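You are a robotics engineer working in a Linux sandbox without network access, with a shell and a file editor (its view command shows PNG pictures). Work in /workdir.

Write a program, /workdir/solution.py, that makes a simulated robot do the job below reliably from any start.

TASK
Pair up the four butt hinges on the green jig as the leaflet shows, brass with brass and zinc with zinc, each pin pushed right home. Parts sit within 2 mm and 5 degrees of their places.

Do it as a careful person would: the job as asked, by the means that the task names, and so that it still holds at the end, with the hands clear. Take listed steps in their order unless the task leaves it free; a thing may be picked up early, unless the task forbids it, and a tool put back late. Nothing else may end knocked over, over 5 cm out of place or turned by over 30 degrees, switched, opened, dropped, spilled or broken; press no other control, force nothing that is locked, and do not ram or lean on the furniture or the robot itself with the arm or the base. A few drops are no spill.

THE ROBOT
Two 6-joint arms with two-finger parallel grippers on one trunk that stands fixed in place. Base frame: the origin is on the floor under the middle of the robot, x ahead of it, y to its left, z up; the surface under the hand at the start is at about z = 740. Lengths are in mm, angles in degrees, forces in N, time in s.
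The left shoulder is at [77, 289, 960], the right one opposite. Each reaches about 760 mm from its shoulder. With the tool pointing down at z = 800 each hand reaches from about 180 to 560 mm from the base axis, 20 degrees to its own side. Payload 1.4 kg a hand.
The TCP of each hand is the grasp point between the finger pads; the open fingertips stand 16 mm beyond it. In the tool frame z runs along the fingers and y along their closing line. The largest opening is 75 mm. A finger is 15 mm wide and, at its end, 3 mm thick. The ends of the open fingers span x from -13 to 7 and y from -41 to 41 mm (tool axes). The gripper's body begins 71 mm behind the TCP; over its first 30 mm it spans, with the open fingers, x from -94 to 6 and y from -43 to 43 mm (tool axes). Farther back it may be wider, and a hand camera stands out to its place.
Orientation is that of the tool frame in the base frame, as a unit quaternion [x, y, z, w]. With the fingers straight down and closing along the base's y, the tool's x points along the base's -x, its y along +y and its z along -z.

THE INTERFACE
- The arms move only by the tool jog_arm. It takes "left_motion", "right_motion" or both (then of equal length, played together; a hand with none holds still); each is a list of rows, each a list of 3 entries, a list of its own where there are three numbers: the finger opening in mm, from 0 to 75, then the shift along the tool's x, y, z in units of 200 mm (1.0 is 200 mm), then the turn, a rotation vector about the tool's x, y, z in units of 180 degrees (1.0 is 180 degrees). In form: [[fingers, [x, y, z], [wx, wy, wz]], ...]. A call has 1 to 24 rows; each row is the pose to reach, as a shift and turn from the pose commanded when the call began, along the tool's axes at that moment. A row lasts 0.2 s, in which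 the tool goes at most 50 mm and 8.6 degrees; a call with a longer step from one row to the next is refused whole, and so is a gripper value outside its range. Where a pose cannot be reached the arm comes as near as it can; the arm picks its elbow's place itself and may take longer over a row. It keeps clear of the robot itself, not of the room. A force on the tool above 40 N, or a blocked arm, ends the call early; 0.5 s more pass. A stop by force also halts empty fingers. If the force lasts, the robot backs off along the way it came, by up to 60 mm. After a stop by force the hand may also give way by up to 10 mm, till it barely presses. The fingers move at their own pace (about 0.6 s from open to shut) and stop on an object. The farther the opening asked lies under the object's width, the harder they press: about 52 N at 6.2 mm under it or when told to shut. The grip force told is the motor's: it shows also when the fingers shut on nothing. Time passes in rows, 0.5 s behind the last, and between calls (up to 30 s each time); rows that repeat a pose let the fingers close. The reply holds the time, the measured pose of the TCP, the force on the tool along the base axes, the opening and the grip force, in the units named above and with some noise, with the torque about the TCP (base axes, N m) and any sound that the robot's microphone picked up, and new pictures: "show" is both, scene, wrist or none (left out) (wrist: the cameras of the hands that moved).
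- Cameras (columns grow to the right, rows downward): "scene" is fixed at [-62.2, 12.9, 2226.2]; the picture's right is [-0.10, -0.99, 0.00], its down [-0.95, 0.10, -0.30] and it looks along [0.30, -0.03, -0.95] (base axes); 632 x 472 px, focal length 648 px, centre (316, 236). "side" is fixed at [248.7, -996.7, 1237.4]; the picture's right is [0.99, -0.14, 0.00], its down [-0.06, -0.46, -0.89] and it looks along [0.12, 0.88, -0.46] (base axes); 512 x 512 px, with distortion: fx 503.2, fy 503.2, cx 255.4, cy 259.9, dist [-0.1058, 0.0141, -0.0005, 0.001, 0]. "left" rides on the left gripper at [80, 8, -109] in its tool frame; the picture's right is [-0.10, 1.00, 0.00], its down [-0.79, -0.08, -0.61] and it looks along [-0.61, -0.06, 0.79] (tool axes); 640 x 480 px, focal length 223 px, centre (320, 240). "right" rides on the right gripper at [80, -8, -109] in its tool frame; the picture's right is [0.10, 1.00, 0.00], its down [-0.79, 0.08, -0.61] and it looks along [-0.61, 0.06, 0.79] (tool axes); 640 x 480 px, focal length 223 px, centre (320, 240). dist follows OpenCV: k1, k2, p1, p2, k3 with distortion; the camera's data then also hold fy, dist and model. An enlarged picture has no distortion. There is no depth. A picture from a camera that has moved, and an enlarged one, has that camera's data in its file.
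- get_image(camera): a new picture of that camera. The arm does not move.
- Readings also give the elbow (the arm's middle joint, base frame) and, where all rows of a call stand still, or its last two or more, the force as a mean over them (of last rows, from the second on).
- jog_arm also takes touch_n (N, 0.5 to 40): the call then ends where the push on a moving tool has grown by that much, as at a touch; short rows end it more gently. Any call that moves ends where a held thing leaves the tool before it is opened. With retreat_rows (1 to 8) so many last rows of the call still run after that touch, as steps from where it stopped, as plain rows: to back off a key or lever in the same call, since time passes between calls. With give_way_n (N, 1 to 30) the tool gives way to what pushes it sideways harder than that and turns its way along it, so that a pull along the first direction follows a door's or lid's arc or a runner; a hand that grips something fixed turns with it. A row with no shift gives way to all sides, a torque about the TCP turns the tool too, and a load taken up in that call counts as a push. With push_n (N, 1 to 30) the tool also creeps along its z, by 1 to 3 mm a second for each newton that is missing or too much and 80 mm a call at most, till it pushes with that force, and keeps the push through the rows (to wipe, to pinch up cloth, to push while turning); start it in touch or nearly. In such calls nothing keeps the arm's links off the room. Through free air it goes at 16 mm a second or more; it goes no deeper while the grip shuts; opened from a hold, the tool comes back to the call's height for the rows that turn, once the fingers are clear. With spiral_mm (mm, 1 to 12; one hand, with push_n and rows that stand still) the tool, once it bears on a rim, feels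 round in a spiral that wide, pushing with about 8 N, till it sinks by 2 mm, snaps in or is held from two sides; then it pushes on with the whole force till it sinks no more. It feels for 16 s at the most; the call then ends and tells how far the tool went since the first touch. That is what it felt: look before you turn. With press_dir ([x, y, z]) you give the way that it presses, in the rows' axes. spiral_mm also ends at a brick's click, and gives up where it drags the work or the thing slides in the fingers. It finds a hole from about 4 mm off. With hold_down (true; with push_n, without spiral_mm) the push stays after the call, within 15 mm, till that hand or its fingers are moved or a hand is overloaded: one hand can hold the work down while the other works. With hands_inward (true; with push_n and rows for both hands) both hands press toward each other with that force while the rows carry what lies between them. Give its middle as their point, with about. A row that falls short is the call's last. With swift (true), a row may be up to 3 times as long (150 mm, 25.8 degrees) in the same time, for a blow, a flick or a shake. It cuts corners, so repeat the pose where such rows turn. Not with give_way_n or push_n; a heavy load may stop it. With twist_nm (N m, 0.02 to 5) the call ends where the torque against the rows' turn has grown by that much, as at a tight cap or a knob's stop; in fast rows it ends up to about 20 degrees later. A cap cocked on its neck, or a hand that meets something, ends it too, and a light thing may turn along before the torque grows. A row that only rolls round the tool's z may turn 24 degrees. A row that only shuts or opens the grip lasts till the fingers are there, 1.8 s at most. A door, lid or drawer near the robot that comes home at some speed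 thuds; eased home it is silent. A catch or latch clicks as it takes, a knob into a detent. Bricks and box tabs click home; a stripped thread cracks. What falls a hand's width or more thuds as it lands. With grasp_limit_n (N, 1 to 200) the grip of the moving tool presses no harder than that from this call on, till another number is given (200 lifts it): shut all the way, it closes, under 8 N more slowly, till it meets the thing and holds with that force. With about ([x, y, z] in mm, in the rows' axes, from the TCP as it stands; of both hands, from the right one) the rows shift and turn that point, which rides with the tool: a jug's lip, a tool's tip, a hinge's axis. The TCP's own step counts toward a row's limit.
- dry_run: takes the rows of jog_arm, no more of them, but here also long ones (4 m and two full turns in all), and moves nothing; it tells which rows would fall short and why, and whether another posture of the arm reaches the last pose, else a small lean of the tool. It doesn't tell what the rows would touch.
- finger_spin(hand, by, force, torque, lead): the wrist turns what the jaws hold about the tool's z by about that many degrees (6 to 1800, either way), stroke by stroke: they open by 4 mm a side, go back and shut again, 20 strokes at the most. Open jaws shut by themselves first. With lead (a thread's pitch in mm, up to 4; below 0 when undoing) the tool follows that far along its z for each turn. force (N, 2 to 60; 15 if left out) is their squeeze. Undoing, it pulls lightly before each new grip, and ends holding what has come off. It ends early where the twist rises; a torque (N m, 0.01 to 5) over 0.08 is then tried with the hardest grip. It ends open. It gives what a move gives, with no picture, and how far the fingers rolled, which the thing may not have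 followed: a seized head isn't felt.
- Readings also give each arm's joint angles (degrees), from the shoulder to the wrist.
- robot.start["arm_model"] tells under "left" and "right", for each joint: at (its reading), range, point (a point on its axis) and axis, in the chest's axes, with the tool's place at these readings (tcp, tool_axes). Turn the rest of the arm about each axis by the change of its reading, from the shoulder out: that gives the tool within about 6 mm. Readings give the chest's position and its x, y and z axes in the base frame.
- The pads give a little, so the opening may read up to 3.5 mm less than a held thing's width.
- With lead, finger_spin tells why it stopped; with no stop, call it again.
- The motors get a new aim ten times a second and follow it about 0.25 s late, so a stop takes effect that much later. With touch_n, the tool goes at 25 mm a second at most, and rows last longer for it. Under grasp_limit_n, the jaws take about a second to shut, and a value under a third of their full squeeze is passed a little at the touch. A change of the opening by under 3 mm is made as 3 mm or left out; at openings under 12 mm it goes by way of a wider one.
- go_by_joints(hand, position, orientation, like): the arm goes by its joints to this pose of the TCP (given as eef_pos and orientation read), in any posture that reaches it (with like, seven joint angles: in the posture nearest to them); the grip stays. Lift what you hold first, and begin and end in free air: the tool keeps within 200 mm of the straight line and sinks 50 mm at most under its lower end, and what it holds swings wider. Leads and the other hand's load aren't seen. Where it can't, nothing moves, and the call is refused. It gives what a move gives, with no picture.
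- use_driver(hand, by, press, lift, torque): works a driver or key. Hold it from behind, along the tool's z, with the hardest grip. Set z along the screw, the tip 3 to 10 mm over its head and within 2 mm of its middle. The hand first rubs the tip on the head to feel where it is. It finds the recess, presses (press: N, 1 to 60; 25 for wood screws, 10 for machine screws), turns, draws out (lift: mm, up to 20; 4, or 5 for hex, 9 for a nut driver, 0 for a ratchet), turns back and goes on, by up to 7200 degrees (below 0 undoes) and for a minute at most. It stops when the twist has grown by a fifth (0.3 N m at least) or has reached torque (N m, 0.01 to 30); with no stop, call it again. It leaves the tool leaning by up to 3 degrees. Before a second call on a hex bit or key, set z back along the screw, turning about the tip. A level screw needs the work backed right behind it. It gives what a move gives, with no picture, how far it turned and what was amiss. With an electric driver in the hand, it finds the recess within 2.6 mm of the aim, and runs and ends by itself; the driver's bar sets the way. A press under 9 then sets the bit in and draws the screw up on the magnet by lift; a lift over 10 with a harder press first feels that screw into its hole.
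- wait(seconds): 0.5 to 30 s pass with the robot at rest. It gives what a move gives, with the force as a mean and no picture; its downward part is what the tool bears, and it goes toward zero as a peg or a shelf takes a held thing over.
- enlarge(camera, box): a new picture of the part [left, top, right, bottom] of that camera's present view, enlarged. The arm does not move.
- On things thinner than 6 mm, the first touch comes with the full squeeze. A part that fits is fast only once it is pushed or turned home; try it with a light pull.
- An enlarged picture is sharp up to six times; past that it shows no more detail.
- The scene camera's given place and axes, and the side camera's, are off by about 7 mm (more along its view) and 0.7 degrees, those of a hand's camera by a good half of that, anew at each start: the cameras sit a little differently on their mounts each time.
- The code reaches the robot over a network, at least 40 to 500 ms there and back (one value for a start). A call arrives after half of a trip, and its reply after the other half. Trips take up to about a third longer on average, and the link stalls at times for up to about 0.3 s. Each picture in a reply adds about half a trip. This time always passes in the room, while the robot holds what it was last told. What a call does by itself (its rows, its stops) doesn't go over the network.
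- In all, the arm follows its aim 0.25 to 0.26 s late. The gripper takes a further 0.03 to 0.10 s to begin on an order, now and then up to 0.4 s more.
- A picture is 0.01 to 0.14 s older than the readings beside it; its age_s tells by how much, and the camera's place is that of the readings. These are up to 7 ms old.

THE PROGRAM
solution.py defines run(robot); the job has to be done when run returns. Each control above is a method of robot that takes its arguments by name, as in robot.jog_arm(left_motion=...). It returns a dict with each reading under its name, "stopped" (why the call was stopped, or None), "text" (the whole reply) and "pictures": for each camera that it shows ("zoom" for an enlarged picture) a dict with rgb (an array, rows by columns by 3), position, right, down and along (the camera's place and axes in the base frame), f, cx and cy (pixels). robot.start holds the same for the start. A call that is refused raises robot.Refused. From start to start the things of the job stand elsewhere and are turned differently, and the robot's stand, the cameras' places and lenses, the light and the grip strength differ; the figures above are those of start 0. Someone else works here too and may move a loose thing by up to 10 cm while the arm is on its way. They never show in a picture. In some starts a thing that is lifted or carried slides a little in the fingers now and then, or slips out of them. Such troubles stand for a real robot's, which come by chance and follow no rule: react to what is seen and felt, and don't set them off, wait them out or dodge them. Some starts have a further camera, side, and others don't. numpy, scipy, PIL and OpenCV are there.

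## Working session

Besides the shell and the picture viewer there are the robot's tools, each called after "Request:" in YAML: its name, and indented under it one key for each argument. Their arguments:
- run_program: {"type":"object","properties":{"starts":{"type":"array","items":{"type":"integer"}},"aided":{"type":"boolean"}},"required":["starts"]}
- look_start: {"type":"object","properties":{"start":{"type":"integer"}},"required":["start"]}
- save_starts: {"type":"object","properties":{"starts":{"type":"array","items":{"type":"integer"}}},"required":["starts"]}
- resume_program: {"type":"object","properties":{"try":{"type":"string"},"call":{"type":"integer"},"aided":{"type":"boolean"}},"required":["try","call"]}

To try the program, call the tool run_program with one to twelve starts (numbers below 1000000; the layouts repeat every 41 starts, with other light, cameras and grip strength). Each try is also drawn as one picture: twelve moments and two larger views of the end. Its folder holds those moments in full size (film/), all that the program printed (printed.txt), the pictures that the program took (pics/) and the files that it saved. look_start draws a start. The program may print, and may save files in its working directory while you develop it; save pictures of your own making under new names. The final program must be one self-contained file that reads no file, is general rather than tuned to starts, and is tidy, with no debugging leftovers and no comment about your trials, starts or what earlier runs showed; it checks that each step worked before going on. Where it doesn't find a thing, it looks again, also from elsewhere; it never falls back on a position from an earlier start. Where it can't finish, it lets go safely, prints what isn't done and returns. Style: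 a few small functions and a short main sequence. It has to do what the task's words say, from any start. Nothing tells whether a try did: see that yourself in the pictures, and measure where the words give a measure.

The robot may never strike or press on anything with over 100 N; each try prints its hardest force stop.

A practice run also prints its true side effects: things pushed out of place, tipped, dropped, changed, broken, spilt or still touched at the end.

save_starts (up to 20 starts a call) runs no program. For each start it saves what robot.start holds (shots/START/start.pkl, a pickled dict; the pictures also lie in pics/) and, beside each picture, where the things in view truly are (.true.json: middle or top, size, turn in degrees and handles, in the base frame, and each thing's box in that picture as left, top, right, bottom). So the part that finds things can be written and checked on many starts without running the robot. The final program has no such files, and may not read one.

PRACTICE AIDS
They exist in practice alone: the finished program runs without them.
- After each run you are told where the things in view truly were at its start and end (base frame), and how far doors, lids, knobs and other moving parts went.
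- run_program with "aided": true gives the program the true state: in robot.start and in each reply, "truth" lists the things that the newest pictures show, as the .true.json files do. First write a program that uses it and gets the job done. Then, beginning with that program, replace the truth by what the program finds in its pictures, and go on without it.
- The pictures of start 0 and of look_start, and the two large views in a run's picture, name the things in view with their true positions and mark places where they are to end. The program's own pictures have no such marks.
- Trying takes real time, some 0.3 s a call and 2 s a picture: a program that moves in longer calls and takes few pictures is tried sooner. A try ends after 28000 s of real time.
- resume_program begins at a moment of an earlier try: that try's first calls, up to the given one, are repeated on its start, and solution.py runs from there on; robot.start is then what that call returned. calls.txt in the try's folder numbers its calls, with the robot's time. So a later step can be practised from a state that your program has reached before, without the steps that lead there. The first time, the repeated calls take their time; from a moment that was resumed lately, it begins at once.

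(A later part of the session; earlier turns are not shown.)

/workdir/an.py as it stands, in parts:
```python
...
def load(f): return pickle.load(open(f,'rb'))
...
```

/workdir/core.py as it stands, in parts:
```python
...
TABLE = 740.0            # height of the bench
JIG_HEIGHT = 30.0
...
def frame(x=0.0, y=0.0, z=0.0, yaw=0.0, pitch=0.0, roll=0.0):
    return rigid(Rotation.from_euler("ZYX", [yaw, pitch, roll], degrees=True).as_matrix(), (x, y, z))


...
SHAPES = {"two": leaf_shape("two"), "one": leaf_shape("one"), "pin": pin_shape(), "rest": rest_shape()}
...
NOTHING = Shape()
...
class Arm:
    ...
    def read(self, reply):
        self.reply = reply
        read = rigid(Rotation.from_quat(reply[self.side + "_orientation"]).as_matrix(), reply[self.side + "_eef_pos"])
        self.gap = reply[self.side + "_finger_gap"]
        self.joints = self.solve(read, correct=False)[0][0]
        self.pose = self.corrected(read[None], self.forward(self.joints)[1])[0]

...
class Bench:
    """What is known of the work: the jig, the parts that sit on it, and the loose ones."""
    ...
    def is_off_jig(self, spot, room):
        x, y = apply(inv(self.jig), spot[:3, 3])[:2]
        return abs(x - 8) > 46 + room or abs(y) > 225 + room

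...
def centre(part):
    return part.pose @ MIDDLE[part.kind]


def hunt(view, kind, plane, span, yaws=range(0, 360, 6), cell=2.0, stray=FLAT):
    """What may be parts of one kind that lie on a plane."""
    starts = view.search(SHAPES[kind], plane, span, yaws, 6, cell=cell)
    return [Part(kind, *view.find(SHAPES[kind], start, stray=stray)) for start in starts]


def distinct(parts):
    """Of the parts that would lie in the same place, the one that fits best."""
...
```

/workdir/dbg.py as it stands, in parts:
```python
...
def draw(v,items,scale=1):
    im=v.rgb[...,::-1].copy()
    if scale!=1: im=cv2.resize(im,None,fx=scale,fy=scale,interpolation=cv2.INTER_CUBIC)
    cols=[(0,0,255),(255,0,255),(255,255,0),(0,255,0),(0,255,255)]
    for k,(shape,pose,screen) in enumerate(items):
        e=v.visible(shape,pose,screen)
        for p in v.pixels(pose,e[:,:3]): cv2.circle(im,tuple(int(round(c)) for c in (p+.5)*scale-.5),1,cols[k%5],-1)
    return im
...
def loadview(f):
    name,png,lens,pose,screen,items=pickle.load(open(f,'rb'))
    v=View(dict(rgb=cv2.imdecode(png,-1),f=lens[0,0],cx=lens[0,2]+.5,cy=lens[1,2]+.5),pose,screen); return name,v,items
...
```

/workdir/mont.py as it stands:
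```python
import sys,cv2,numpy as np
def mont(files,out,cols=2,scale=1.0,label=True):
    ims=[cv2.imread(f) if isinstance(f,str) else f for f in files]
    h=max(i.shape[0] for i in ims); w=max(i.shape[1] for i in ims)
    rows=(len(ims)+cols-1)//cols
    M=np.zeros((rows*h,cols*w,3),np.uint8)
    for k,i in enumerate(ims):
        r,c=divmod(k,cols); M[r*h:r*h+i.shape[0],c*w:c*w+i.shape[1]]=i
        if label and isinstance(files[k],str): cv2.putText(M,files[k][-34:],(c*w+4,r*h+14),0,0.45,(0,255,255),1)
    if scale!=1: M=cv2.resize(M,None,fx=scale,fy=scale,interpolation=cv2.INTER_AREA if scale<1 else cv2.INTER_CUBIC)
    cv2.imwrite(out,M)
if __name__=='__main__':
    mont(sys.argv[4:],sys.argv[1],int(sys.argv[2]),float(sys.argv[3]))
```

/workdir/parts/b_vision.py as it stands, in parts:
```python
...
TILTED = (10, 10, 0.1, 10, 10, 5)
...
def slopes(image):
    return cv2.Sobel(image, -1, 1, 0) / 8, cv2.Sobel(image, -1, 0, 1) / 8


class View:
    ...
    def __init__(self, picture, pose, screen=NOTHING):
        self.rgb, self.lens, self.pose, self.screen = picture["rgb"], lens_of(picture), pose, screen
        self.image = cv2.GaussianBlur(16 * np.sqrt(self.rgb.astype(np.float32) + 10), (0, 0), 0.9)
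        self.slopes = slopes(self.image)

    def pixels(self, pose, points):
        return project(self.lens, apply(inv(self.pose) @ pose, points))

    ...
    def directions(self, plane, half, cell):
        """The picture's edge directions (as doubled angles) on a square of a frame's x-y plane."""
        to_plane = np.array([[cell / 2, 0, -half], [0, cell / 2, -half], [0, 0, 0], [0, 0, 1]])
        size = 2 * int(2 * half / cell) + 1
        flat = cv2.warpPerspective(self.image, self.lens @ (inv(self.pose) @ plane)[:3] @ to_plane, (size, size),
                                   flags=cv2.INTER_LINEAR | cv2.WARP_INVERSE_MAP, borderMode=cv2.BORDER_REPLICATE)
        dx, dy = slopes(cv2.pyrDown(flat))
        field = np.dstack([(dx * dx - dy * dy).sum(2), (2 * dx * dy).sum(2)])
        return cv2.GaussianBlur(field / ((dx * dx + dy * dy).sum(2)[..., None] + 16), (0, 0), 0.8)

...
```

```bash
cd /workdir && cat parts/e_job.py; cat dbg.py; cat solution.py; cat build.sh
```

```text
# ---------------------------------------------------------------- handling the parts

# For each part: where it waits before its home, which point has to hit, and how far that may be off.
ENTRY = {"two": (frame(z=10), frame(y=36), (1.1, 1.1, 3, 2, 2, 1.2)),
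         "one": (frame(z=18), frame(), (0.7, 1.1, 3, 2, 2, 1.2)),
         "pin": (frame(-PIN_LENGTH - 6), frame(PIN_LENGTH), (5, 1.2, 1.2, 180, 1.5, 1.5))}
SEATED = (1.2, 1.2, 1.5, 3, 3, 1.5)
METALS = ("brass", "brass", "zinc", "zinc")
NAMES = {"two": "two-knuckle leaf", "one": "one-knuckle leaf", "pin": "pin"}


def locate(arm, kind, guess, span):
    """Find a loose part with the hand's camera, also if it leans on something."""
    view, fits = arm.look(patch(guess @ MIDDLE[kind], 42 + span, 32 + span)), []
    leans = [(0, 0), (18, 0), (-18, 0)] + ([(32, 0), (-32, 0)] if kind == "pin" else [(0, 18), (0, -18)])
    for rise, (pitch, roll) in product((0, 12, -12), leans):
        start = guess @ MIDDLE[kind] @ frame(z=rise, pitch=pitch, roll=roll) @ inv(MIDDLE[kind])
        fits.append(view.find(SHAPES[kind], start, span, (-6, -3, 0, 3, 6)))
        if fits[-1][1] > 0.62:
            break
    pose, score = max(fits, key=lambda fit: fit[1])
    log("locate", pose, score, len(fits), view=view, items=[(SHAPES[kind], pose)])
    if score < 0.5:
        raise Trouble("it is not where it was")
    return pose


def pick(arm, kind, pose, hold):
    """Take a part with this grasp and lift it; return its pose in the hand."""
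    arm.approach(frame(z=18) @ pose @ hold, (0, 0, -1))
    pose = locate(arm, kind, pose, 6)
    arm.move(pose @ hold, 4.0, force=(0, 0, 0 if kind == "pin" else -0.7))
    log("down", inv(pose @ hold) @ arm.pose)
    arm.grip(0)
    log("gripped", arm.gap, inv(pose @ hold) @ arm.pose)
    arm.taken = arm.pose
    arm.move(frame(z=60) @ pose @ hold, 8.0)
    return in_hand(arm, kind, inv(hold))


def in_hand(arm, kind, held, view=None):
    """The pose of the held part in the hand."""
    if not arm.holds():
        raise Trouble("it is not in the fingers")
    guess = arm.pose @ held
    view = view or arm.look(patch(guess @ MIDDLE[kind], 50, 40))
    pose, score = view.find(SHAPES[kind], guess, 5, (-3, 0, 3))
    log("held", inv(guess) @ pose, score, view=view, items=[(SHAPES[kind], pose)])
    if score < 0.35:
        raise Trouble("it does not sit right in the fingers")
    return inv(arm.pose) @ pose


def look_at_station(arm, kind, number):
    spot = arm.jig @ station(number)
    area = patch(spot @ frame(y=-40 * arm.sign), 55, 110) if kind == "pin" else patch(spot, 55, 85)
    return arm.look(np.vstack([area, patch(arm.pose @ frame(z=10), 20, 20)]))


def find_home(arm, bench, view, kind, number, pose, span=0):
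    """Find the jig in a view that shows a part at this pose; return the part's home."""
    screen = SHAPES[kind].at(pose)
    jig, score = view.find(bench.work(), arm.jig, span, screen=screen)
    log("home", inv(jig @ station(number) @ HOME[kind]) @ pose, score, jig, view=view, items=[(bench.work(), jig, screen), (SHAPES[kind], pose)])
    if score < 0.3:
        raise Trouble("the hand does not see the jig")
    arm.jig = jig
    return jig @ station(number) @ HOME[kind]


def observe(arm, bench, kind, number, held, span=0):
    """From one picture: the part's home, and its pose in the hand."""
    view = look_at_station(arm, kind, number)
    held = in_hand(arm, kind, held, view)
    return find_home(arm, bench, view, kind, number, arm.pose @ held, span), held


def inspect(arm, bench, kind, number):
    """From above a station: a part's home, and where the part lies that was left there."""
    view, guess = look_at_station(arm, kind, number), arm.jig @ station(number) @ HOME[kind]
    home = find_home(arm, bench, view, kind, number, guess, 6)
    if kind == "pin":
        screen = bench.work().at(arm.jig)
        pose, score = view.best(SHAPES[kind], [home @ frame(-x) for x in range(0, 72, 3)], AXIAL, screen)
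    else:
        screen = NOTHING
        pose, score = view.find(SHAPES[kind], home, 8, (-6, -3, 0, 3, 6))
    log("inspect", inv(home) @ pose, score, view=view, items=[(SHAPES[kind], pose, screen)])
    if score < 0.35:
        raise Trouble("it is not at its station")
    return home, pose


def steer(arm, bench, kind, number, held):
    """Bring the held part, by sight, to just before the place where it has to slip in."""
    before, nose, allowed = ENTRY[kind]
    home, way = arm.jig @ station(number) @ HOME[kind], -before[:3, 3] / norm(before[:3, 3])
    for room in (7, 0, 0, 0, 0, 0, 0):
        arm.approach(home @ before @ frame(*-room * way) @ inv(held), way)
        home, held = observe(arm, bench, kind, number, held, 10)
        if not room and (offset(home @ before @ nose, arm.pose @ held @ nose) < allowed).all():
            break
    return home, held


def let_go(arm):
    arm.grip(OPEN - 4)
    arm.move(frame(z=45) @ arm.pose, 10.0)


def lay_down(arm, kind, held, pose):
    arm.travel(frame(z=30) @ pose @ inv(held))
    arm.move(pose @ inv(in_hand(arm, kind, held)), 4.0, force=(0, 0, -3.0))
    let_go(arm)


def seat_leaf(arm, bench, kind, number, held):
    """Lower a leaf onto its pegs."""
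    arm.travel(arm.jig @ station(number) @ frame(z=40) @ inv(held))
    for _ in range(7):
        home, held = steer(arm, bench, kind, number, held)
        arm.move(home @ inv(held), 3.0, force=(0, 0, -1.5))
        home, held = observe(arm, bench, kind, number, held)
        if (offset(home, arm.pose @ held) < SEATED).all():
            break
        arm.move(home @ frame(z=20) @ inv(held), 4.0)
    else:
        raise Trouble("it does not go onto its pegs")
    let_go(arm)
    if not (offset(*inspect(arm, bench, kind, number)) < SEATED).all():
        raise Trouble("it does not lie flat on its pegs")


def seat_pin(arm, bench, kind, number, held):
    """Start a pin in its bore and push it home."""
    started = frame(13 - PIN_LENGTH)
    arm.travel(arm.jig @ station(number) @ HOME[kind] @ frame(-PIN_LENGTH - 25) @ inv(held))
    for _ in range(4):
        home, held = steer(arm, bench, kind, number, held)
        arm.move(home @ started @ inv(held), 3.0)
        home, held = observe(arm, bench, kind, number, held)
        if (offset(home @ started @ ENTRY[kind][1], arm.pose @ held @ ENTRY[kind][1])[:3] < (8, 3.5, 3.5)).all():
            return push_home(arm, bench, number, held)
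        arm.move(home @ frame(-PIN_LENGTH - 10) @ inv(held), 5.0)
    raise Trouble("it does not find the bore")


def push_home(arm, bench, number, held):
    """Push a pin that has started in its bore, till its head is seen against the knuckle."""
    home = arm.jig @ station(number) @ HOME["pin"]
    for depth in (-42, -20):
        arm.move(home @ frame(depth) @ inv(held), 4.0, force=(0, 0, -0.5))
        home = find_home(arm, bench, look_at_station(arm, "pin", number), "pin", number, arm.pose @ held)
    for force in (6, 8, 10):
        for push in (force, 3):
            if arm.holds():
                arm.move(home @ inv(held), 4.0, force=(push, 0, -0.5))
        let_go(arm)
        home, pose = inspect(arm, bench, "pin", number)
        if offset(home, pose)[0] < 1.0:
            return
        arm.approach(frame(z=18) @ pose @ inv(held), (0, 0, -1))
        arm.move(pose @ inv(held), 4.0)
        arm.grip(0)
    let_go(arm)
    print(f"Not done: the pin of station {number + 1} is in its bore, but not right home")


def sightings(arm, bench, kind, lost):
    """Views in which to seek a part, the likeliest first, and what each of them seems to show."""
    view = bench.survey(arm.sign)
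    log("survey", *[(part.kind, part.pose, round(part.score, 2)) for part in bench.loose], view=view, items=[(SHAPES[part.kind], part.pose) for part in bench.loose])
    if lost is not None:
        close = bench.look(lost, 140, 140)
        yield close, bench.strays(close, kind, lost)
    yield view, [part for part in bench.loose if part.kind == kind]
    for rest in (part for part in bench.loose if (part.kind, kind) == ("rest", "pin")):
        close = bench.look(rest.pose, 70, 70)
        yield close, hunt(close, kind, rest.pose @ frame(z=REST_HEIGHT), 60, (-4, 0, 4, 176, 180, 184), 1.0)
    spots = [frame(x, y * arm.sign, TABLE) for y in (250, 50, 450) for x in (340, 520, 700)]
    for spot in spots:
        close = bench.look(spot, 140, 140)
        yield close, bench.strays(close, kind, spot)
    for spot in spots:
        if arm.solve(frame(z=170) @ spot @ DOWN)[1][0]:
            arm.opening = 75.0
            arm.travel(frame(z=170) @ spot @ DOWN)
            close = arm.look(patch(spot, 140, 140))
            yield close, bench.strays(close, kind, spot)


def choose(arm, bench, kind, metal, lost):
    for view, parts in sightings(arm, bench, kind, lost):
        parts = distinct(parts)
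        log("parts", *[(part.pose, part.score, view.metal(SHAPES[kind], part.pose)) for part in parts if part.score > 0.3], view=view, items=[(SHAPES[kind], part.pose) for part in parts if part.score > 0.3])
        parts = [part for part in parts if part.score > 0.5 and view.metal(SHAPES[kind], part.pose) == metal]
        if parts:
            return min(parts, key=lambda part: apart(part.pose, bench.jig if lost is None else lost))
    return None


def fetch(arm, bench, part, home):
    """Take a part so that it can go to its home, if need be by way of a better place on the bench."""
    bench.loose = [other for other in bench.loose if other.kind == "rest" or apart(centre(other), centre(part)) > 30]
    for _ in range(5):
        hold, lay = plan(arm, bench, part, home)
        arm.opening = OPEN
        arm.travel(frame(z=45) @ part.pose @ hold)
        pose = locate(arm, part.kind, part.pose, 22)
        if offset(part.pose, pose)[2:].max() < 10:
            held = pick(arm, part.kind, pose, hold)
            if lay is None:
                return held
            lay_down(arm, part.kind, held, pose := lay)
        part = part._replace(pose=pose)
    raise Trouble("there is no good way to grasp it")


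def withdraw(arm):
    """Put back what the hand still holds, and take the hand out of the way; return where it left off."""
    if arm.holds():
        arm.rise(TABLE + 80)
        arm.move(frame(z=60) @ arm.taken, 20.0)
        arm.move(arm.taken, 6.0, force=(0, 0, -1.0))
    if arm.opening == 0:
        let_go(arm)
    spot = frame(*arm.pose[:2, 3], TABLE)
    arm.park()
    return spot


def fit_part(arm, bench, kind, number):
    """Bring one part to its place on the jig, trying again where a step does not work."""
    lost = None
    for _ in range(6):
        try:
            log("=====", kind, number)
            part = choose(arm, bench, kind, METALS[number], lost)
            if part is None:
                return
            held = fetch(arm, bench, part, arm.jig @ station(number) @ HOME[kind])
            (seat_pin if kind == "pin" else seat_leaf)(arm, bench, kind, number, held)
            bench.fitted.add((kind, number))
            return
        except Trouble as trouble:
            print(f"station {number + 1}, {METALS[number]} {NAMES[kind]}: {trouble}")
        finally:
            lost = withdraw(arm)


def prepare(robot):
    """Clear the view, find the jig, and let each hand learn its own errors."""
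    arms = [Arm(robot, "left"), Arm(robot, "right")]
    for arm in arms:
        arm.park()
    bench = Bench(robot)
    for arm in arms:
        calibrate(arm, bench)
    shift = frame(*((arms[0].jig + arms[1].jig) / 2 - bench.jig)[:3, 3])
    bench.jig, bench.camera = shift @ bench.jig, shift @ bench.camera
    return arms, bench


def run(robot):
    try:
        arms, bench = prepare(robot)
    except Trouble as trouble:
        return print(f"Nothing is done: {trouble}")
    stations = [0, 1, 2, 3]
    for kind in ("two", "one", "pin"):
        for number in stations:
            fit_part(arms[number // 2], bench, kind, number)
            log("state", arms, bench)
        stations = [number for number in stations if (kind, number) in bench.fitted]
    for kind, number in product(NAMES, range(4)):
        if (kind, number) not in bench.fitted:
            print(f"Not done: the {METALS[number]} {NAMES[kind]} of station {number + 1}")
import sys,pickle,json,numpy as np,cv2
import core
from core import *
np.set_printoptions(precision=1,suppress=True,linewidth=200)
def P(p): 
    e=Rotation.from_matrix(p[:3,:3]).as_euler('ZYX',degrees=True)
    return '(%.1f %.1f %.1f|y%.1f p%.1f r%.1f)'%(*p[:3,3],*e)
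def draw(v,items,scale=1):
    im=v.rgb[...,::-1].copy()
    if scale!=1: im=cv2.resize(im,None,fx=scale,fy=scale,interpolation=cv2.INTER_CUBIC)
    cols=[(0,0,255),(255,0,255),(255,255,0),(0,255,0),(0,255,255)]
    for k,(shape,pose,screen) in enumerate(items):
        e=v.visible(shape,pose,screen)
        for p in v.pixels(pose,e[:,:3]): cv2.circle(im,tuple(int(round(c)) for c in (p+.5)*scale-.5),1,cols[k%5],-1)
    return im
def truth(s,name):
    return [t for t in json.load(open(f'/workdir/shots/{s%41}/pics/000_scene.true.json'))['things'] if name in t['name']]
import time,os
STATE={'n':0,'t0':time.time(),'robot':None,'pics':True,'keep':True}
def fmt(x):
    if isinstance(x,np.ndarray) and x.shape==(4,4): return P(x)
    if isinstance(x,(tuple,list)): return '['+' '.join(fmt(y) for y in x)+']'
    if isinstance(x,(float,np.floating)): return '%.2f'%x
    return str(x)
def log(name,*a,view=None,items=()):
    tag=''
    if name=='=====': STATE['part']=a
    if name=='state':
        r=STATE['robot']; save_state(*a,r,'state%d.pkl'%r.n); return
    if view is not None:
        STATE['n']+=1; tag='#%d'%STATE['n']
        items=[(i[0],i[1],i[2] if len(i)>2 else NOTHING) for i in items]
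        if STATE['pics']: cv2.imwrite('v%03d.jpg'%STATE['n'],draw(view,items))
        if STATE['keep']: pickle.dump((name,cv2.imencode('.png',view.rgb)[1],view.lens,view.pose,view.screen,items),open('v%03d.pkl'%STATE['n'],'wb'))
    r=STATE['robot']
    print('%4.0f c%d'%(r.t,r.n) if r else '',name,tag,*[fmt(x) for x in a])
def loadview(f):
    name,png,lens,pose,screen,items=pickle.load(open(f,'rb'))
    v=View(dict(rgb=cv2.imdecode(png,-1),f=lens[0,0],cx=lens[0,2]+.5,cy=lens[1,2]+.5),pose,screen); return name,v,items
core.log=log
class Spy:
    def __init__(s,robot): s.r=robot; s.t=0; s.n=0; STATE['robot']=s; sys.stdout=open('out.txt','w',buffering=1)
    def __getattr__(s,k):
        v=getattr(s.r,k)
        if k in('start','Refused'): return v
        def f(**kw):
            if k=='jog_arm' and STATE.get('slip') and (r:=STATE['slip'](s,kw)): return r
            r=v(**kw); s.n+=1; s.t=r.get('time_s',s.t) or s.t
            if r.get('stopped'): print('   STOP',r['stopped'])
            return r
        return f
def loadpic(f):
    d=json.load(open(f[:-4]+'.json')); d['rgb']=cv2.imread(f)[...,::-1].copy(); return d
def save_state(arms,bench,robot,name='state.pkl'):
    pickle.dump(([(a.mount,a.twist,a.jig,a.aim,a.lead,a.opening) for a in arms],bench.jig,bench.camera,robot.start,bench.fitted,robot.n),open(name,'wb'))
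def restore(robot,f):
    A,jig,cam,start,*more=pickle.load(open(f,'rb'))
    now=robot.start; robot.start=start
    arms=[Arm(robot,s) for s in('left','right')]
    for a,st in zip(arms,A):
        a.mount,a.twist,a.jig,a.aim,a.lead=st[:5]; a.opening=st[5] if len(st)>5 else 24.; a.read(now if 'left_eef_pos' in now else robot.wait(seconds=.5))
    b=Bench.__new__(Bench); b.robot,b.camera,b.jig,b.loose,b.lost=robot,cam,jig,[],None
    b.fitted=more[0] if more else set(product(('two','one'),range(4)))
    return arms,b
def fake_slips(seed,which=None,ncalls=(1,2,2,2,3,4)):
    """dev only: open the fingers once per part at a random moment of carrying"""
    rng=np.random.default_rng(seed); S=dict(done=set(),left=None)
    def hook(s,kw):
        key=next(iter(kw)); rows=kw[key]; part=STATE.get('part')
        if rows[0][0]!=0: S['left']=None; return
        if part in S['done'] or (which and part not in which) or max(np.abs(r[1]).max() for r in rows)<.01: return
        if S['left'] is None: S['left']=rng.choice(ncalls)
        S['left']-=1
        if S['left']>0: return
        S['done'].add(part); k=int(rng.integers(len(rows)//3,len(rows))); rows=rows[:min(k+1,18)]
        r=s.r.jog_arm(**{key:rows+[[22.]+rows[-1][1:]]*3+[[0.]+rows[-1][1:]]*3}); s.n+=1
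        print('   FAKE SLIP at',r[key[:-6]+'eef_pos']); r=dict(r); r['stopped']='fake slip'; return r
    STATE['slip']=hook
import sys,pickle; sys.path.insert(0,'/workdir')
from dbg import *
def run(robot):
    fake_slips(int(abs(robot.start['left_eef_pos'][0])*10))
    robot=Spy(robot)
    core.run(robot)
    print('real',time.time()-STATE['t0'])
cd /workdir; cat parts/*.py > core.py
```

```bash
cd /workdir && cat z10.py; cat summ.py; cat v.sh; ls runs | tail -8; grep -n "FAKE\|=====\|survey\|locate\|station " runs/018_start1/out.txt | cut -c1-170 | head -70
```

```text
from dbg import *
from mont import mont
def cases():
    for d in ('runs/018_start1','runs/018_start3'):
        part=None; want=False
        for l in open(d+'/out.txt'):
            w=l.split()
            if 'FAKE' in l: want=True; pos=json.loads(l[l.index('['):])
            if len(w)<4: continue
            if w[2]=='=====' and (w[3],w[4])!=part: part=(w[3],w[4]); ref=None
            if w[2]=='survey' and ref is None: ref=w[3]
            if w[2]=='parts' and want: want=False; yield d,part,loadview(d+'/v%03d.pkl'%int(ref[1:]))[1],loadview(d+'/v%03d.pkl'%int(w[3][1:]))[1],pos
def news(self,before):
    to_here=self.lens@inv(before.lens); zoom=to_here[0,0]
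    then=cv2.warpPerspective(before.image,to_here,self.rgb.shape[1::-1],borderMode=cv2.BORDER_REPLICATE)
    now,then=cv2.GaussianBlur(self.image,(0,0),2.2*zoom),cv2.GaussianBlur(then,(0,0),2.0*zoom)
    return norm(now-then*np.median(now/then),axis=2)
if __name__=='__main__':
    ims=[]
    for d,part,a,b,pos in cases():
        D=news(b,a); im=b.rgb[...,::-1].copy()
        for t,c in((8,(255,0,0)),(16,(0,0,255))):
            cv2.drawContours(im,cv2.findContours((D>t).astype(np.uint8),cv2.RETR_LIST,cv2.CHAIN_APPROX_NONE)[0],-1,c,2)
        cv2.putText(im,d[-1]+part[0]+part[1],(5,40),0,1.3,(0,255,255),2); ims.append(im)
    print(len(ims)); mont(ims,'m.png',5,.48)
import sys,glob,re
for d in sorted(glob.glob('runs/%s*'%sys.argv[1])):
    L=open(d+'/out.txt').read().split('\n'); print('##',d,[l for l in L if l.startswith('real')])
    cur=None; out=[]; mins={}
    for l in L:
        w=l.split()
        if len(w)>2 and w[1].startswith('c') and w[1][1:].isdigit():
            k=w[2]
            if k=='=====': cur=dict(name=w[3]+w[4],c=w[1],n=0,p=0,ins=''); out.append(cur)
            sc=re.search(r'\) (\d\.\d\d)',l)
            if sc and k in('locate','held','home','inspect','fingers','jig'): mins[k]=min(mins.get(k,(9,'')),(float(sc.group(1)),w[3]))
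            if cur and k=='home': cur['n']+=1
            if cur and k=='gripped': cur['p']+=1
            if cur and k=='inspect' and 'pin' in cur['name']: cur['ins']+=' x'+w[4][1:]
        elif l.strip() and not l.startswith('real'): out.append(l.strip()[:200])
    s=''
    for o in out: s+=('%s:%s/%d%s%s '%(o['name'],o['c'],o['n'],'*'*(o['p']-1) if o['p'] else '-',o['ins']) if isinstance(o,dict) else '\n   !! '+o+'\n')
    print(s); print('   min',{k:'%.2f%s'%v for k,v in mins.items()})
#!/bin/sh
# v.sh rundir cols scale n1 n2 ...
d=$1; c=$2; s=$3; shift 3; f=""; for n in "$@"; do f="$f $(printf 'v%03d.jpg' $n)"; done
cd /workdir/runs/$d* && python3 /workdir/mont.py /workdir/m.png $c $s $f
015_start0
016_start0
017_start1
017_start2
017_start4
017_start9
018_start1
018_start3
5:  39 c15 =====  two 0
6:  39 c16 survey #5 [one (344.3 286.6 740.0|y-157.3 p-0.0 r-0.0) 0.81] [one (294.2 456.0 740.0|y171.4 p-0.0 r-0.0) 0.75] [two (324.0 108.1 740.0|y-10.2 p0.0 r0.0) 0.72] 
9:  52 c19 locate #7 (323.2 106.2 738.2|y-10.4 p0.0 r-0.4) 0.80 1
10:  54 c21 locate #8 (323.1 105.6 738.5|y-10.4 p-0.1 r-0.2) 0.81 1
14:   FAKE SLIP at [506.6, 208.1, 826.5]
15:station 1, brass two-knuckle leaf: fake slip
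16:  74 c30 =====  two 0
17:  74 c31 survey #10 [one (344.3 286.6 740.0|y-157.2 p-0.0 r-0.0) 0.82] [one (294.2 456.0 740.0|y171.4 p-0.0 r-0.0) 0.75] [two (416.7 453.6 740.0|y10.0 p0.0 r0.0) 0.71]
20:  86 c34 locate #12 (481.1 206.6 768.1|y-8.0 p-0.2 r6.8) 0.82 1
21:  89 c36 locate #13 (481.4 206.4 767.8|y-8.0 p0.0 r7.0) 0.82 1
51: 143 c71 =====  two 1
52: 143 c72 survey #41 [one (344.3 286.6 740.0|y-157.2 p-0.0 r-0.0) 0.81] [one (294.2 456.0 740.0|y171.4 p-0.0 r-0.0) 0.76] [two (416.7 453.6 740.0|y10.0 p0.0 r0.0) 0.72]
55: 153 c75 locate #43 (412.9 449.4 737.8|y10.3 p-0.3 r0.3) 0.81 1
56: 157 c77 locate #44 (412.8 449.6 738.2|y10.5 p-0.1 r0.4) 0.84 1
60:   FAKE SLIP at [496.4, 127.2, 826.0]
61:station 2, brass two-knuckle leaf: fake slip
62: 177 c86 =====  two 1
63: 177 c87 survey #46 [one (344.3 286.6 740.0|y-157.2 p-0.0 r-0.0) 0.82] [one (294.2 456.0 740.0|y171.4 p-0.0 r-0.0) 0.75] [rest (578.0 366.2 740.0|y26.7 p0.0 r0.0) 0.54
66: 190 c90 locate #48 (475.7 124.6 769.6|y-3.4 p0.9 r15.9) 0.83 1
67: 193 c92 locate #49 (476.3 124.3 770.3|y-3.4 p1.0 r16.0) 0.82 1
83: 226 c112 =====  two 2
84: 226 c113 survey #63 [one (298.8 -130.6 740.0|y18.7 p0.0 r0.0) 0.83] [one (304.5 -372.6 740.0|y115.3 p0.0 r-0.0) 0.75] [two (412.8 -248.6 740.0|y-105.0 p-0.0 r-0.0) 0.
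87: 240 c117 locate #65 (396.1 -255.8 713.9|y-103.0 p-16.9 r17.3) 0.27 15
88:station 3, zinc two-knuckle leaf: it is not where it was
89: 254 c120 =====  two 2
90: 254 c121 survey #66 [one (298.8 -130.6 740.0|y18.7 p0.0 r0.0) 0.83] [one (304.5 -372.6 740.0|y115.3 p0.0 r-0.0) 0.75] [two (328.0 -228.9 740.0|y-102.6 p-0.0 r0.0) 0.7
93: 271 c126 locate #68 (328.2 -232.2 738.0|y-102.1 p-1.3 r-0.8) 0.82 1
94: 274 c128 locate #69 (328.8 -231.5 737.9|y-102.2 p-1.2 r-0.5) 0.84 1
98:   FAKE SLIP at [363.9, -253.4, 818.7]
99:station 3, zinc two-knuckle leaf: fake slip
100: 294 c137 =====  two 2
101: 294 c138 survey #71 [one (298.8 -130.6 740.0|y18.7 p0.0 r0.0) 0.83] [one (304.5 -372.6 740.0|y115.3 p0.0 r-0.0) 0.75] [two (337.6 -246.2 740.0|y-12.0 p0.0 r-0.0) 0.7
104: 308 c142 locate #73 (341.8 -248.5 740.2|y-12.4 p0.0 r-0.4) 0.81 1
105: 311 c144 locate #74 (341.5 -248.3 739.9|y-12.6 p0.4 r-0.3) 0.82 1
129: 365 c174 =====  two 3
130: 365 c175 survey #96 [one (298.8 -130.6 740.0|y18.7 p0.0 r0.0) 0.84] [one (304.5 -372.6 740.0|y115.3 p0.0 r-0.0) 0.75] [two (570.2 -435.4 740.0|y3.7 p-0.0 r-0.0) 0.65
133: 376 c178 locate #98 (577.7 -432.6 739.7|y3.3 p0.5 r-0.1) 0.84 1
134: 380 c180 locate #99 (578.0 -432.5 740.1|y3.1 p0.5 r-0.2) 0.85 1
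138:   FAKE SLIP at [599.9, -430.3, 842.6]
139:station 4, zinc two-knuckle leaf: it is not in the fingers
140: 405 c192 =====  two 3
141: 405 c193 survey #101 [one (298.8 -130.6 740.0|y18.7 p0.0 r0.0) 0.84] [one (304.5 -372.6 740.0|y115.3 p0.0 r-0.0) 0.75] [two (570.7 -433.0 740.0|y5.6 p-0.0 r-0.0) 0.6
145: 419 c197 locate #104 (578.1 -430.2 739.6|y5.1 p0.5 r-0.1) 0.83 1
146: 422 c199 locate #105 (578.3 -430.4 740.1|y5.1 p0.5 r-0.2) 0.84 1
166: 466 c225 =====  one 0
167: 466 c226 survey #123 [one (344.3 286.6 740.0|y-157.2 p-0.0 r-0.0) 0.81] [one (294.2 456.0 740.0|y171.4 p-0.0 r-0.0) 0.75] [rest (578.0 366.1 740.0|y26.6 p-0.0 r0.0) 
170: 478 c229 locate #125 (340.7 283.2 737.0|y-156.8 p-0.1 r-0.7) 0.75 1
171: 481 c231 locate #126 (340.6 282.2 737.3|y-156.8 p-0.3 r-0.7) 0.80 1
175:   FAKE SLIP at [317.5, 313.5, 804.4]
176:station 1, brass one-knuckle leaf: fake slip
177: 507 c243 =====  one 0
178: 507 c244 survey #128 [one (320.9 315.3 740.0|y82.9 p-0.0 r0.0) 0.76] [one (294.2 456.0 740.0|y171.4 p-0.0 r-0.0) 0.75] [rest (578.0 366.2 740.0|y26.7 p-0.0 r0.0) 0.5
181: 521 c248 locate #130 (314.3 310.0 737.3|y83.1 p-0.6 r1.2) 0.83 1
182: 524 c250 locate #131 (314.4 309.9 737.6|y83.1 p-0.4 r1.1) 0.81 1
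212: 584 c286 =====  one 1
213: 584 c287 survey #159 [one (294.2 456.0 740.0|y171.4 p-0.0 r-0.0) 0.75] [rest (578.0 366.2 740.0|y26.7 p0.0 r0.0) 0.54]
216: 596 c290 locate #161 (293.1 447.5 737.8|y171.7 p0.3 r-0.1) 0.85 1
217: 600 c292 locate #162 (292.5 447.9 737.8|y171.8 p0.0 r-0.3) 0.86 1
221:   FAKE SLIP at [304.5, 474.7, 820.3]
222:station 2, brass one-knuckle leaf: fake slip
223: 619 c301 =====  one 1
224: 619 c302 survey #164 [one (309.8 477.6 740.0|y-100.0 p0.0 r-0.0) 0.78] [rest (578.0 366.2 740.0|y26.7 p0.0 r0.0) 0.54]
227: 632 c306 locate #166 (304.0 470.3 737.7|y-99.8 p0.7 r-1.0) 0.82 1
228: 635 c308 locate #167 (304.3 470.0 738.1|y-100.0 p0.7 r-1.0) 0.79 1
234: 662 c322 locate #170 (304.0 494.7 738.2|y-39.6 p-0.6 r-0.0) 0.84 1
235: 665 c324 locate #171 (304.6 493.9 738.8|y-39.9 p-0.4 r-0.1) 0.83 1
249: 700 c343 =====  one 2
250: 700 c344 survey #183 [one (298.8 -130.6 740.0|y18.7 p0.0 r0.0) 0.83] [one (304.5 -372.6 740.0|y115.3 p0.0 r-0.0) 0.75] [rest (557.4 -295.7 740.0|y178.1 p-0.0 r0.0) 0
253: 712 c347 locate #185 (302.6 -130.6 738.4|y18.5 p0.3 r-0.1) 0.81 1
254: 715 c349 locate #186 (303.0 -130.1 738.8|y18.5 p0.2 r-0.1) 0.83 1
```

```bash
cd /workdir
cat > z11.py <<'EOF'
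from dbg import *
from mont import mont
def cases():
    for d in ('runs/018_start1','runs/018_start3'):
        part=None; want=False; L=open(d+'/out.txt').read().split('\n')
        for i,l in enumerate(L):
            w=l.split()
            if 'FAKE' in l: want=True
            if len(w)<4: continue
            if w[2]=='=====' and (w[3],w[4])!=part: part=(w[3],w[4]); ref=None
            if w[2]=='survey' and ref is None: ref=w[3]
            elif w[2]=='survey' and want:
                want=False; nxt=[x for x in L[i:] if ' locate ' in x][:1]
                yield d,part,loadview(d+'/v%03d.pkl'%int(ref[1:]))[1],loadview(d+'/v%03d.pkl'%int(w[3][1:]))[1],nxt
if __name__=='__main__':
    ims=[]
    for d,part,a,b,pos in cases():
        D=norm(cv2.GaussianBlur(b.image-a.image,(0,0),1),axis=2); im=b.rgb[...,::-1].copy()
        print(d,part,np.percentile(D,[50,90,99]),np.abs(a.lens-b.lens).max())
        m=cv2.dilate((D>10).astype(np.uint8),np.ones((5,5)))
        cv2.drawContours(im,cv2.findContours(m,cv2.RETR_LIST,cv2.CHAIN_APPROX_NONE)[0],-1,(0,0,255),1)
        cv2.putText(im,d[-1]+part[0]+part[1],(5,40),0,1.3,(0,255,255),2); ims.append(im)
    print(len(ims)); mont(ims,'m.png',4,.62)
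EOF
python3 z11.py
```

```text
runs/018_start1 ('two', '0') [ 0.5  1.3 25.7] 0.0
runs/018_start1 ('two', '1') [ 0.5  1.2 23.7] 0.0
runs/018_start1 ('two', '2') [ 0.5  1.2 74.2] 0.0
runs/018_start1 ('two', '3') [0.5 1.1 4.2] 0.0
runs/018_start1 ('one', '0') [0.5 1.2 4.1] 0.0
runs/018_start1 ('one', '1') [0.5 1.1 2.4] 0.0
runs/018_start1 ('one', '2') [ 0.5  1.1 16.6] 0.0
runs/018_start1 ('one', '3') [ 0.5  1.1 11.8] 0.0
runs/018_start1 ('pin', '0') [0.5 1.2 7.3] 0.0
runs/018_start1 ('pin', '1') [0.5 1.1 5. ] 0.0
runs/018_start1 ('pin', '2') [ 0.5  1.2 10.7] 0.0
runs/018_start3 ('two', '0') [ 0.6  1.5 84.6] 0.0
runs/018_start3 ('two', '1') [0.5 1.2 2.8] 0.0
runs/018_start3 ('two', '2') [0.6 1.4 4.1] 0.0
runs/018_start3 ('two', '3') [ 0.6  1.4 71.9] 0.0
runs/018_start3 ('one', '0') [ 0.5  1.3 66.4] 0.0
runs/018_start3 ('one', '1') [ 0.6  1.3 19.9] 0.0
runs/018_start3 ('one', '2') [ 0.6  1.4 85.9] 0.0
runs/018_start3 ('one', '3') [ 0.6  1.4 41.6] 0.0
runs/018_start3 ('pin', '0') [ 0.5  1.3 14.7] 0.0
runs/018_start3 ('pin', '2') [0.6 1.4 4.9] 0.0
21
```

View /workdir/m.png

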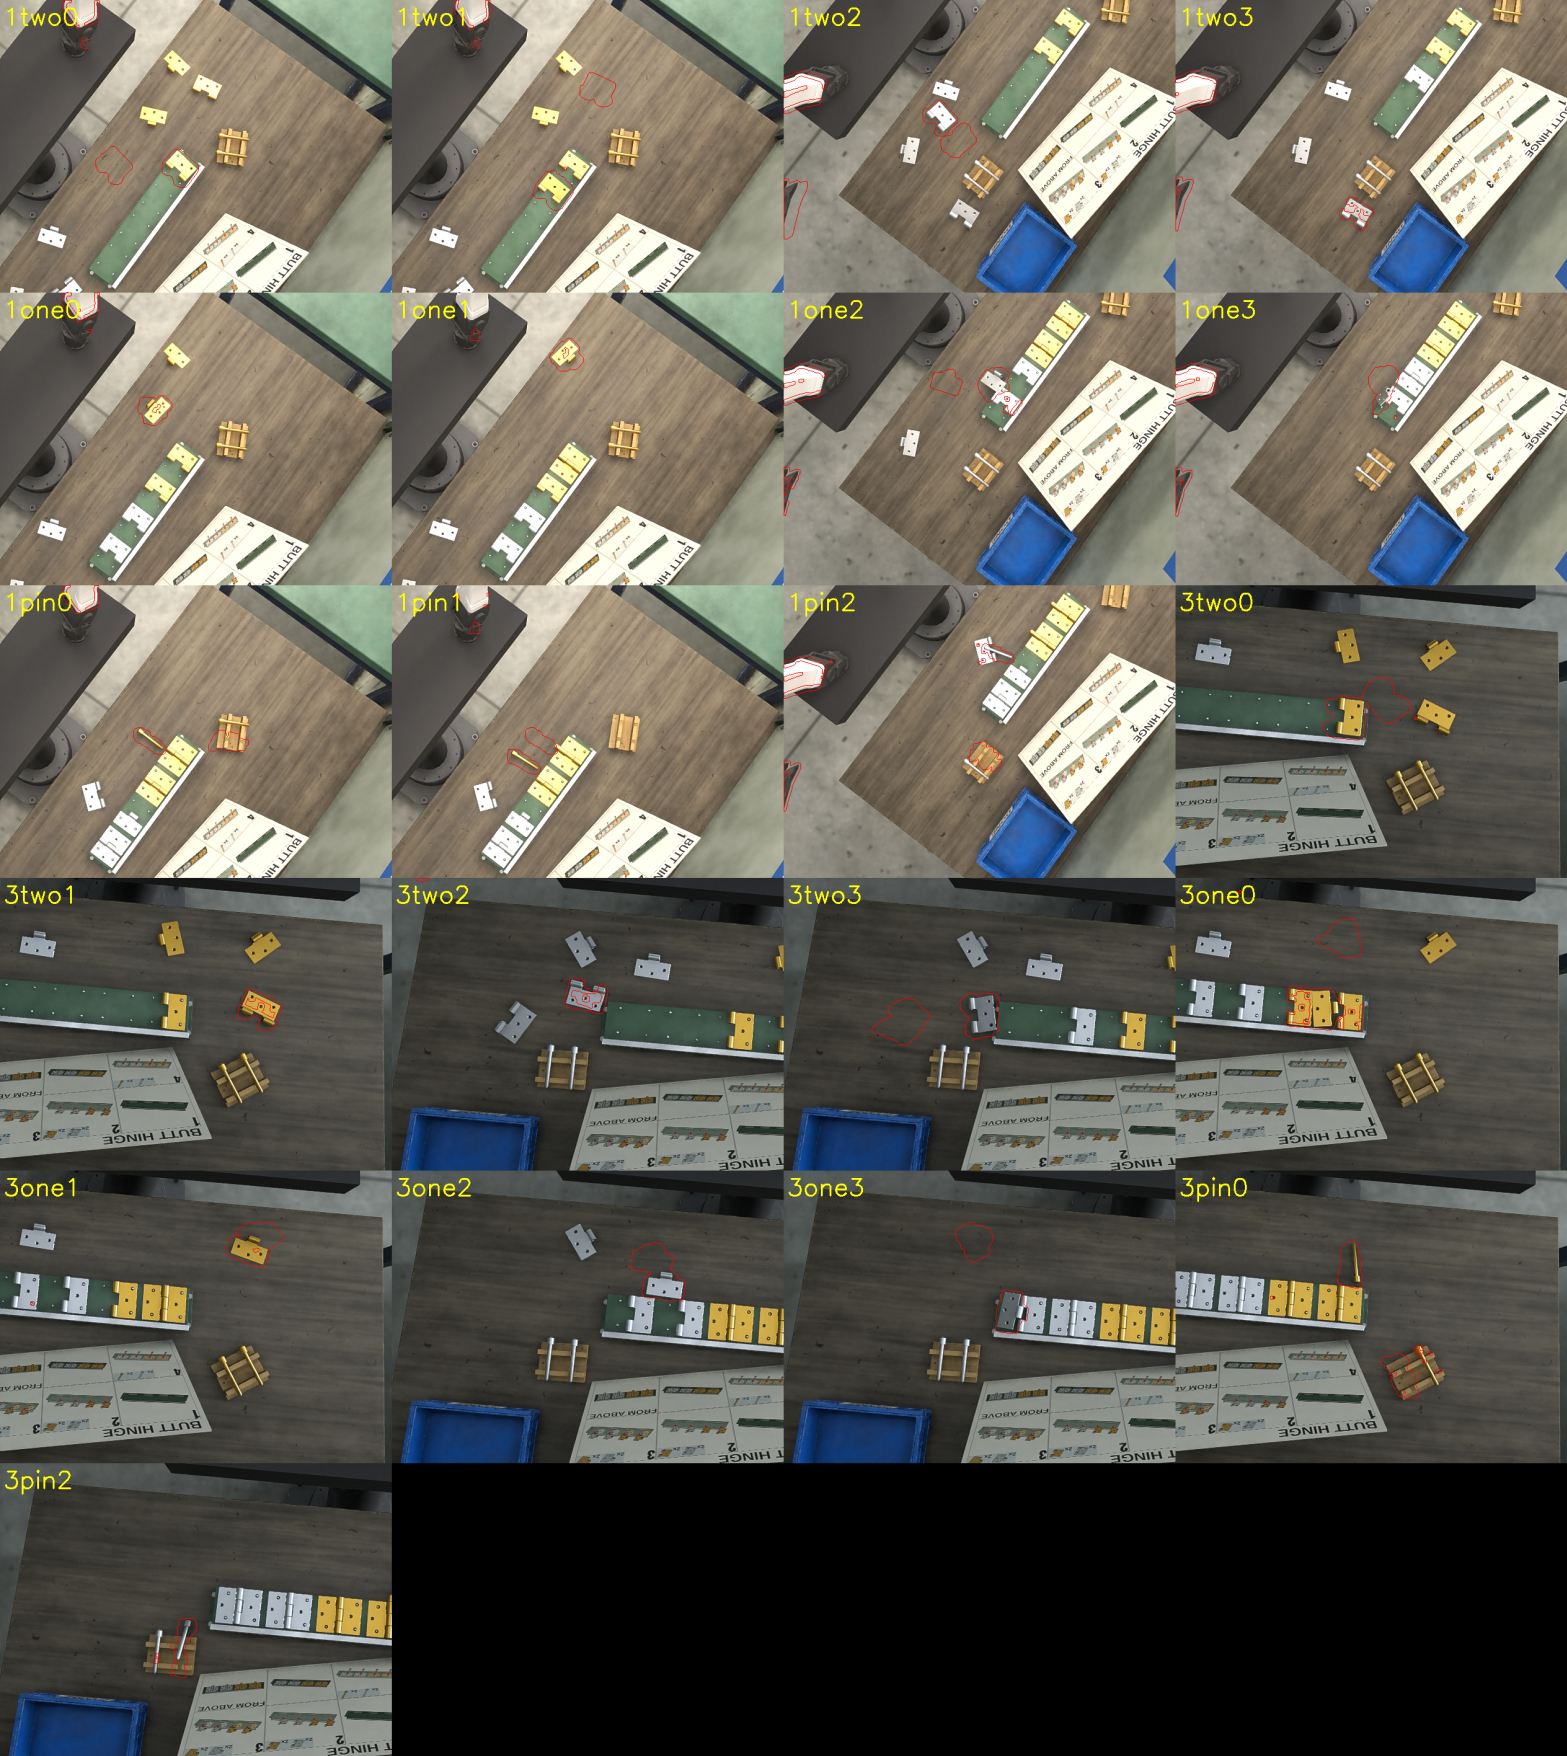

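```bash
cd /workdir && python3 - <<'EOF'
import re
p='parts/b_vision.py'; s=open(p).read()
s=s.replace('''        self.slopes = slopes(self.image)

''','''        self.slopes, self.heeded = slopes(self.image), np.ones(self.rgb.shape[:2], np.float32)

    def heed_changes(self, before):
        """From now on, see only those edges that were not in an earlier picture of the same place."""
        change = norm(cv2.GaussianBlur(self.image - before.image, (0, 0), 1), axis=2)
        self.heeded = cv2.dilate(np.float32(change > 10), np.ones((5, 5)))
        self.slopes = [slope * self.heeded[..., None] for slope in self.slopes]

''')
s=s.replace('''        flat = cv2.warpPerspective(self.image, self.lens @ (inv(self.pose) @ plane)[:3] @ to_plane, (size, size),
                                   flags=cv2.INTER_LINEAR | cv2.WARP_INVERSE_MAP, borderMode=cv2.BORDER_REPLICATE)
        dx, dy = slopes(cv2.pyrDown(flat))
''','''        warp, flags = self.lens @ (inv(self.pose) @ plane)[:3] @ to_plane, cv2.INTER_LINEAR | cv2.WARP_INVERSE_MAP
        flat = cv2.pyrDown(cv2.warpPerspective(np.dstack([self.image, self.heeded]), warp, (size, size),
                                               flags=flags, borderMode=cv2.BORDER_REPLICATE))
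        dx, dy = (slope[..., :3] * flat[..., 3:] for slope in slopes(flat))
''')
open(p,'w').write(s)
EOF
sh build.sh
cat > z12.py <<'EOF'
from z11 import *
ims=[]
LY={'two':frame(),'one':frame(),'pin':frame(z=5.7)}
for d,part,a,b,nxt in cases():
    kind,num=part[0],int(part[1]); sign=1 if num<2 else -1
    J=pickle.load(open(sorted(__import__('glob').glob(d+'/state*.pkl'))[0],'rb'))[1]
    B=Bench.__new__(Bench); B.jig=J
    b.heed_changes(a); t=time.time()
    found=[]
    for level in (0,JIG_HEIGHT+4):
        plane=frame(J[0,3],J[1,3]+270*sign,TABLE+level)@LY[kind]
        parts=hunt(b,kind,plane,330,range(0,360,5),2.0,TILTED)
        found+=[p for p in parts if B.is_off_jig(centre(p),0)==(level==0)]
    found=distinct(found)
    print(d[-1],part,'%.1fs'%(time.time()-t),*[P(p.pose)+'%.2f'%p.score for p in found[:3]],'\n      ->',nxt[0][18:] if nxt else '')
    im=draw(b,[(SHAPES[kind],p.pose,NOTHING) for p in found[:2]][::1],2)
    c=(b.pixels(centre(found[0]),[[0,0,0]])[0]*2).astype(int); im=cv2.getRectSubPix(im,(300,300),tuple(map(float,c)))
    cv2.putText(im,d[-1]+part[0]+part[1]+' %.2f'%found[0].score,(5,25),0,.8,(0,255,255),2); ims.append(im)
mont(ims,'m.png',6,.85)
EOF
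python3 z12.py
```

```text
1 ('two', '0') 4.4s (483.5 205.9 774.0|y-7.8 p0.9 r2.2)0.68 
      -> 2 (481.1 206.6 768.1|y-8.0 p-0.2 r6.8) 0.82 1
1 ('two', '1') 4.2s (478.0 122.4 774.0|y-3.6 p0.5 r13.1)0.73 
      -> 8 (475.7 124.6 769.6|y-3.4 p0.9 r15.9) 0.83 1
1 ('two', '2') 4.2s (336.8 -246.8 740.0|y-12.6 p2.6 r-13.2)0.75 (367.4 -244.6 740.1|y-92.2 p-10.0 r8.6)0.35 
      -> 73 (341.8 -248.5 740.2|y-12.4 p0.0 r-0.4) 0.81 1
1 ('two', '3') 4.2s (570.8 -433.3 740.0|y5.7 p-0.6 r-1.5)0.66 (519.4 -433.3 740.2|y7.8 p-0.0 r15.7)0.29 (621.4 -423.9 739.9|y5.3 p-2.5 r12.5)0.23 
      -> 104 (578.1 -430.2 739.6|y5.1 p0.5 r-0.1) 0.83 1
1 ('one', '0') 3.9s (320.8 315.6 740.0|y82.8 p-1.9 r1.8)0.77 (344.0 341.6 740.0|y176.9 p-7.4 r-1.1)0.15 
      -> 130 (314.3 310.0 737.3|y83.1 p-0.6 r1.2) 0.83 1
1 ('one', '1') 4.0s (309.8 477.3 740.0|y-100.1 p1.5 r-2.0)0.79 (311.1 448.6 740.0|y-3.8 p6.2 r-0.3)0.22 
      -> 166 (304.0 470.3 737.7|y-99.8 p0.7 r-1.0) 0.82 1
1 ('one', '2') 4.2s (422.3 -40.2 740.4|y2.0 p-24.5 r-4.9)0.71 (458.3 -108.1 774.0|y179.3 p0.7 r2.8)0.37 
      -> 191 (306.6 -378.9 738.9|y115.2 p0.6 r1.0) 0.87 1
1 ('one', '3') 4.0s (459.9 -126.3 740.1|y-103.0 p-2.4 r-8.1)0.30 (466.1 -105.8 774.0|y161.2 p0.4 r-2.1)0.23 
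      -> 303 (458.8 2.5 772.2|y179.6 p-0.2 r0.7) 0.56 15
1 ('pin', '0') 2.8s (363.8 210.5 745.7|y2.3 p6.4 r-0.6)0.52 (448.9 200.9 745.7|y-179.3 p-0.4 r0.0)0.39 
      -> 413 (530.6 372.7 764.1|y26.8 p0.2 r0.0) 0.77 1
1 ('pin', '1') 2.5s (359.0 127.5 745.7|y3.3 p1.3 r-0.5)0.52 (443.8 126.9 745.7|y-176.9 p-0.5 r0.0)0.37 
      -> 443 (357.7 125.0 745.0|y3.1 p2.6 r-10.5) 0.87 1
1 ('pin', '2') 2.5s (363.5 -10.6 745.7|y15.5 p1.9 r-1.1)0.56 (392.7 -15.5 745.7|y33.6 p-2.5 r0.1)0.38 
      -> 464 (459.7 -110.3 750.7|y-0.6 p-37.5 r-0.4) 0.56 15
3 ('two', '0') 4.3s (430.8 59.7 774.0|y-2.0 p-0.7 r12.5)0.67 
      -> 2 (430.3 58.5 770.5|y-2.0 p-0.1 r9.3) 0.79 1
3 ('two', '1') 3.7s (424.6 265.8 740.0|y68.8 p0.7 r-0.7)0.70 (405.4 304.6 740.1|y-19.8 p10.2 r0.3)0.23 (383.6 250.1 740.1|y159.8 p-14.3 r-1.9)0.20 
      -> 1 (426.1 267.8 738.0|y68.9 p-1.0 r1.0) 0.79 1
3 ('two', '2') 3.9s (368.2 -365.3 740.0|y-98.5 p-4.6 r-0.3)0.66 (378.4 -336.4 740.0|y-8.3 p8.4 r-6.6)0.18 
      -> 48 (368.5 -369.4 740.2|y-99.2 p-0.8 r-0.7) 0.79 1
3 ('two', '3') 3.9s (431.1 -370.9 740.0|y13.5 p4.9 r3.5)0.64 (458.4 -358.2 739.9|y-77.7 p-9.8 r-7.5)0.23 (400.1 -369.4 740.0|y102.5 p4.0 r-8.5)0.21 
      -> 66 (429.8 -368.1 739.6|y13.8 p-0.3 r9.9) 0.75 1
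3 ('one', '0') 3.4s (429.8 47.5 774.0|y7.6 p0.8 r8.6)0.78 (460.5 58.8 774.0|y-179.8 p-0.3 r-5.0)0.41 (437.1 -47.7 774.0|y-176.8 p-0.7 r6.0)0.35 
      -> 84 (430.8 45.5 776.7|y7.6 p-0.8 r4.1) 0.84 1
3 ('one', '1') 3.3s (269.7 251.5 740.0|y75.1 p0.6 r-2.4)0.77 
      -> 106 (270.0 255.1 738.3|y75.2 p-0.9 r1.0) 0.83 1
3 ('one', '2') 3.6s (342.6 -195.5 740.0|y87.7 p3.8 r0.5)0.78 (377.7 -166.5 740.0|y177.9 p-8.0 r9.5)0.21 
      -> 124 (338.4 -189.6 739.0|y87.3 p-1.3 r0.3) 0.72 1
3 ('one', '3') 3.8s (435.1 -263.4 774.0|y-5.7 p1.1 r15.6)0.66 (455.7 -306.1 740.0|y-5.1 p2.5 r4.9)0.22 
      -> 152 (435.6 -259.8 785.2|y-5.9 p-0.0 r18.6) 0.72 1
3 ('pin', '0') 2.5s (379.5 99.5 745.7|y-172.2 p-7.9 r-0.3)0.54 (295.7 81.1 745.7|y8.8 p6.8 r-0.0)0.29 
      -> 198 (522.1 236.2 764.8|y31.2 p0.0 r0.0) 0.87 1
3 ('pin', '2') 2.6s (486.6 -365.5 745.7|y-10.9 p7.0 r-0.5)0.50 (570.1 -379.1 745.7|y171.0 p1.4 r0.0)0.45 
      -> 269 (513.4 -420.7 767.6|y1.4 p-0.3 r-0.0) 0.82 1
```

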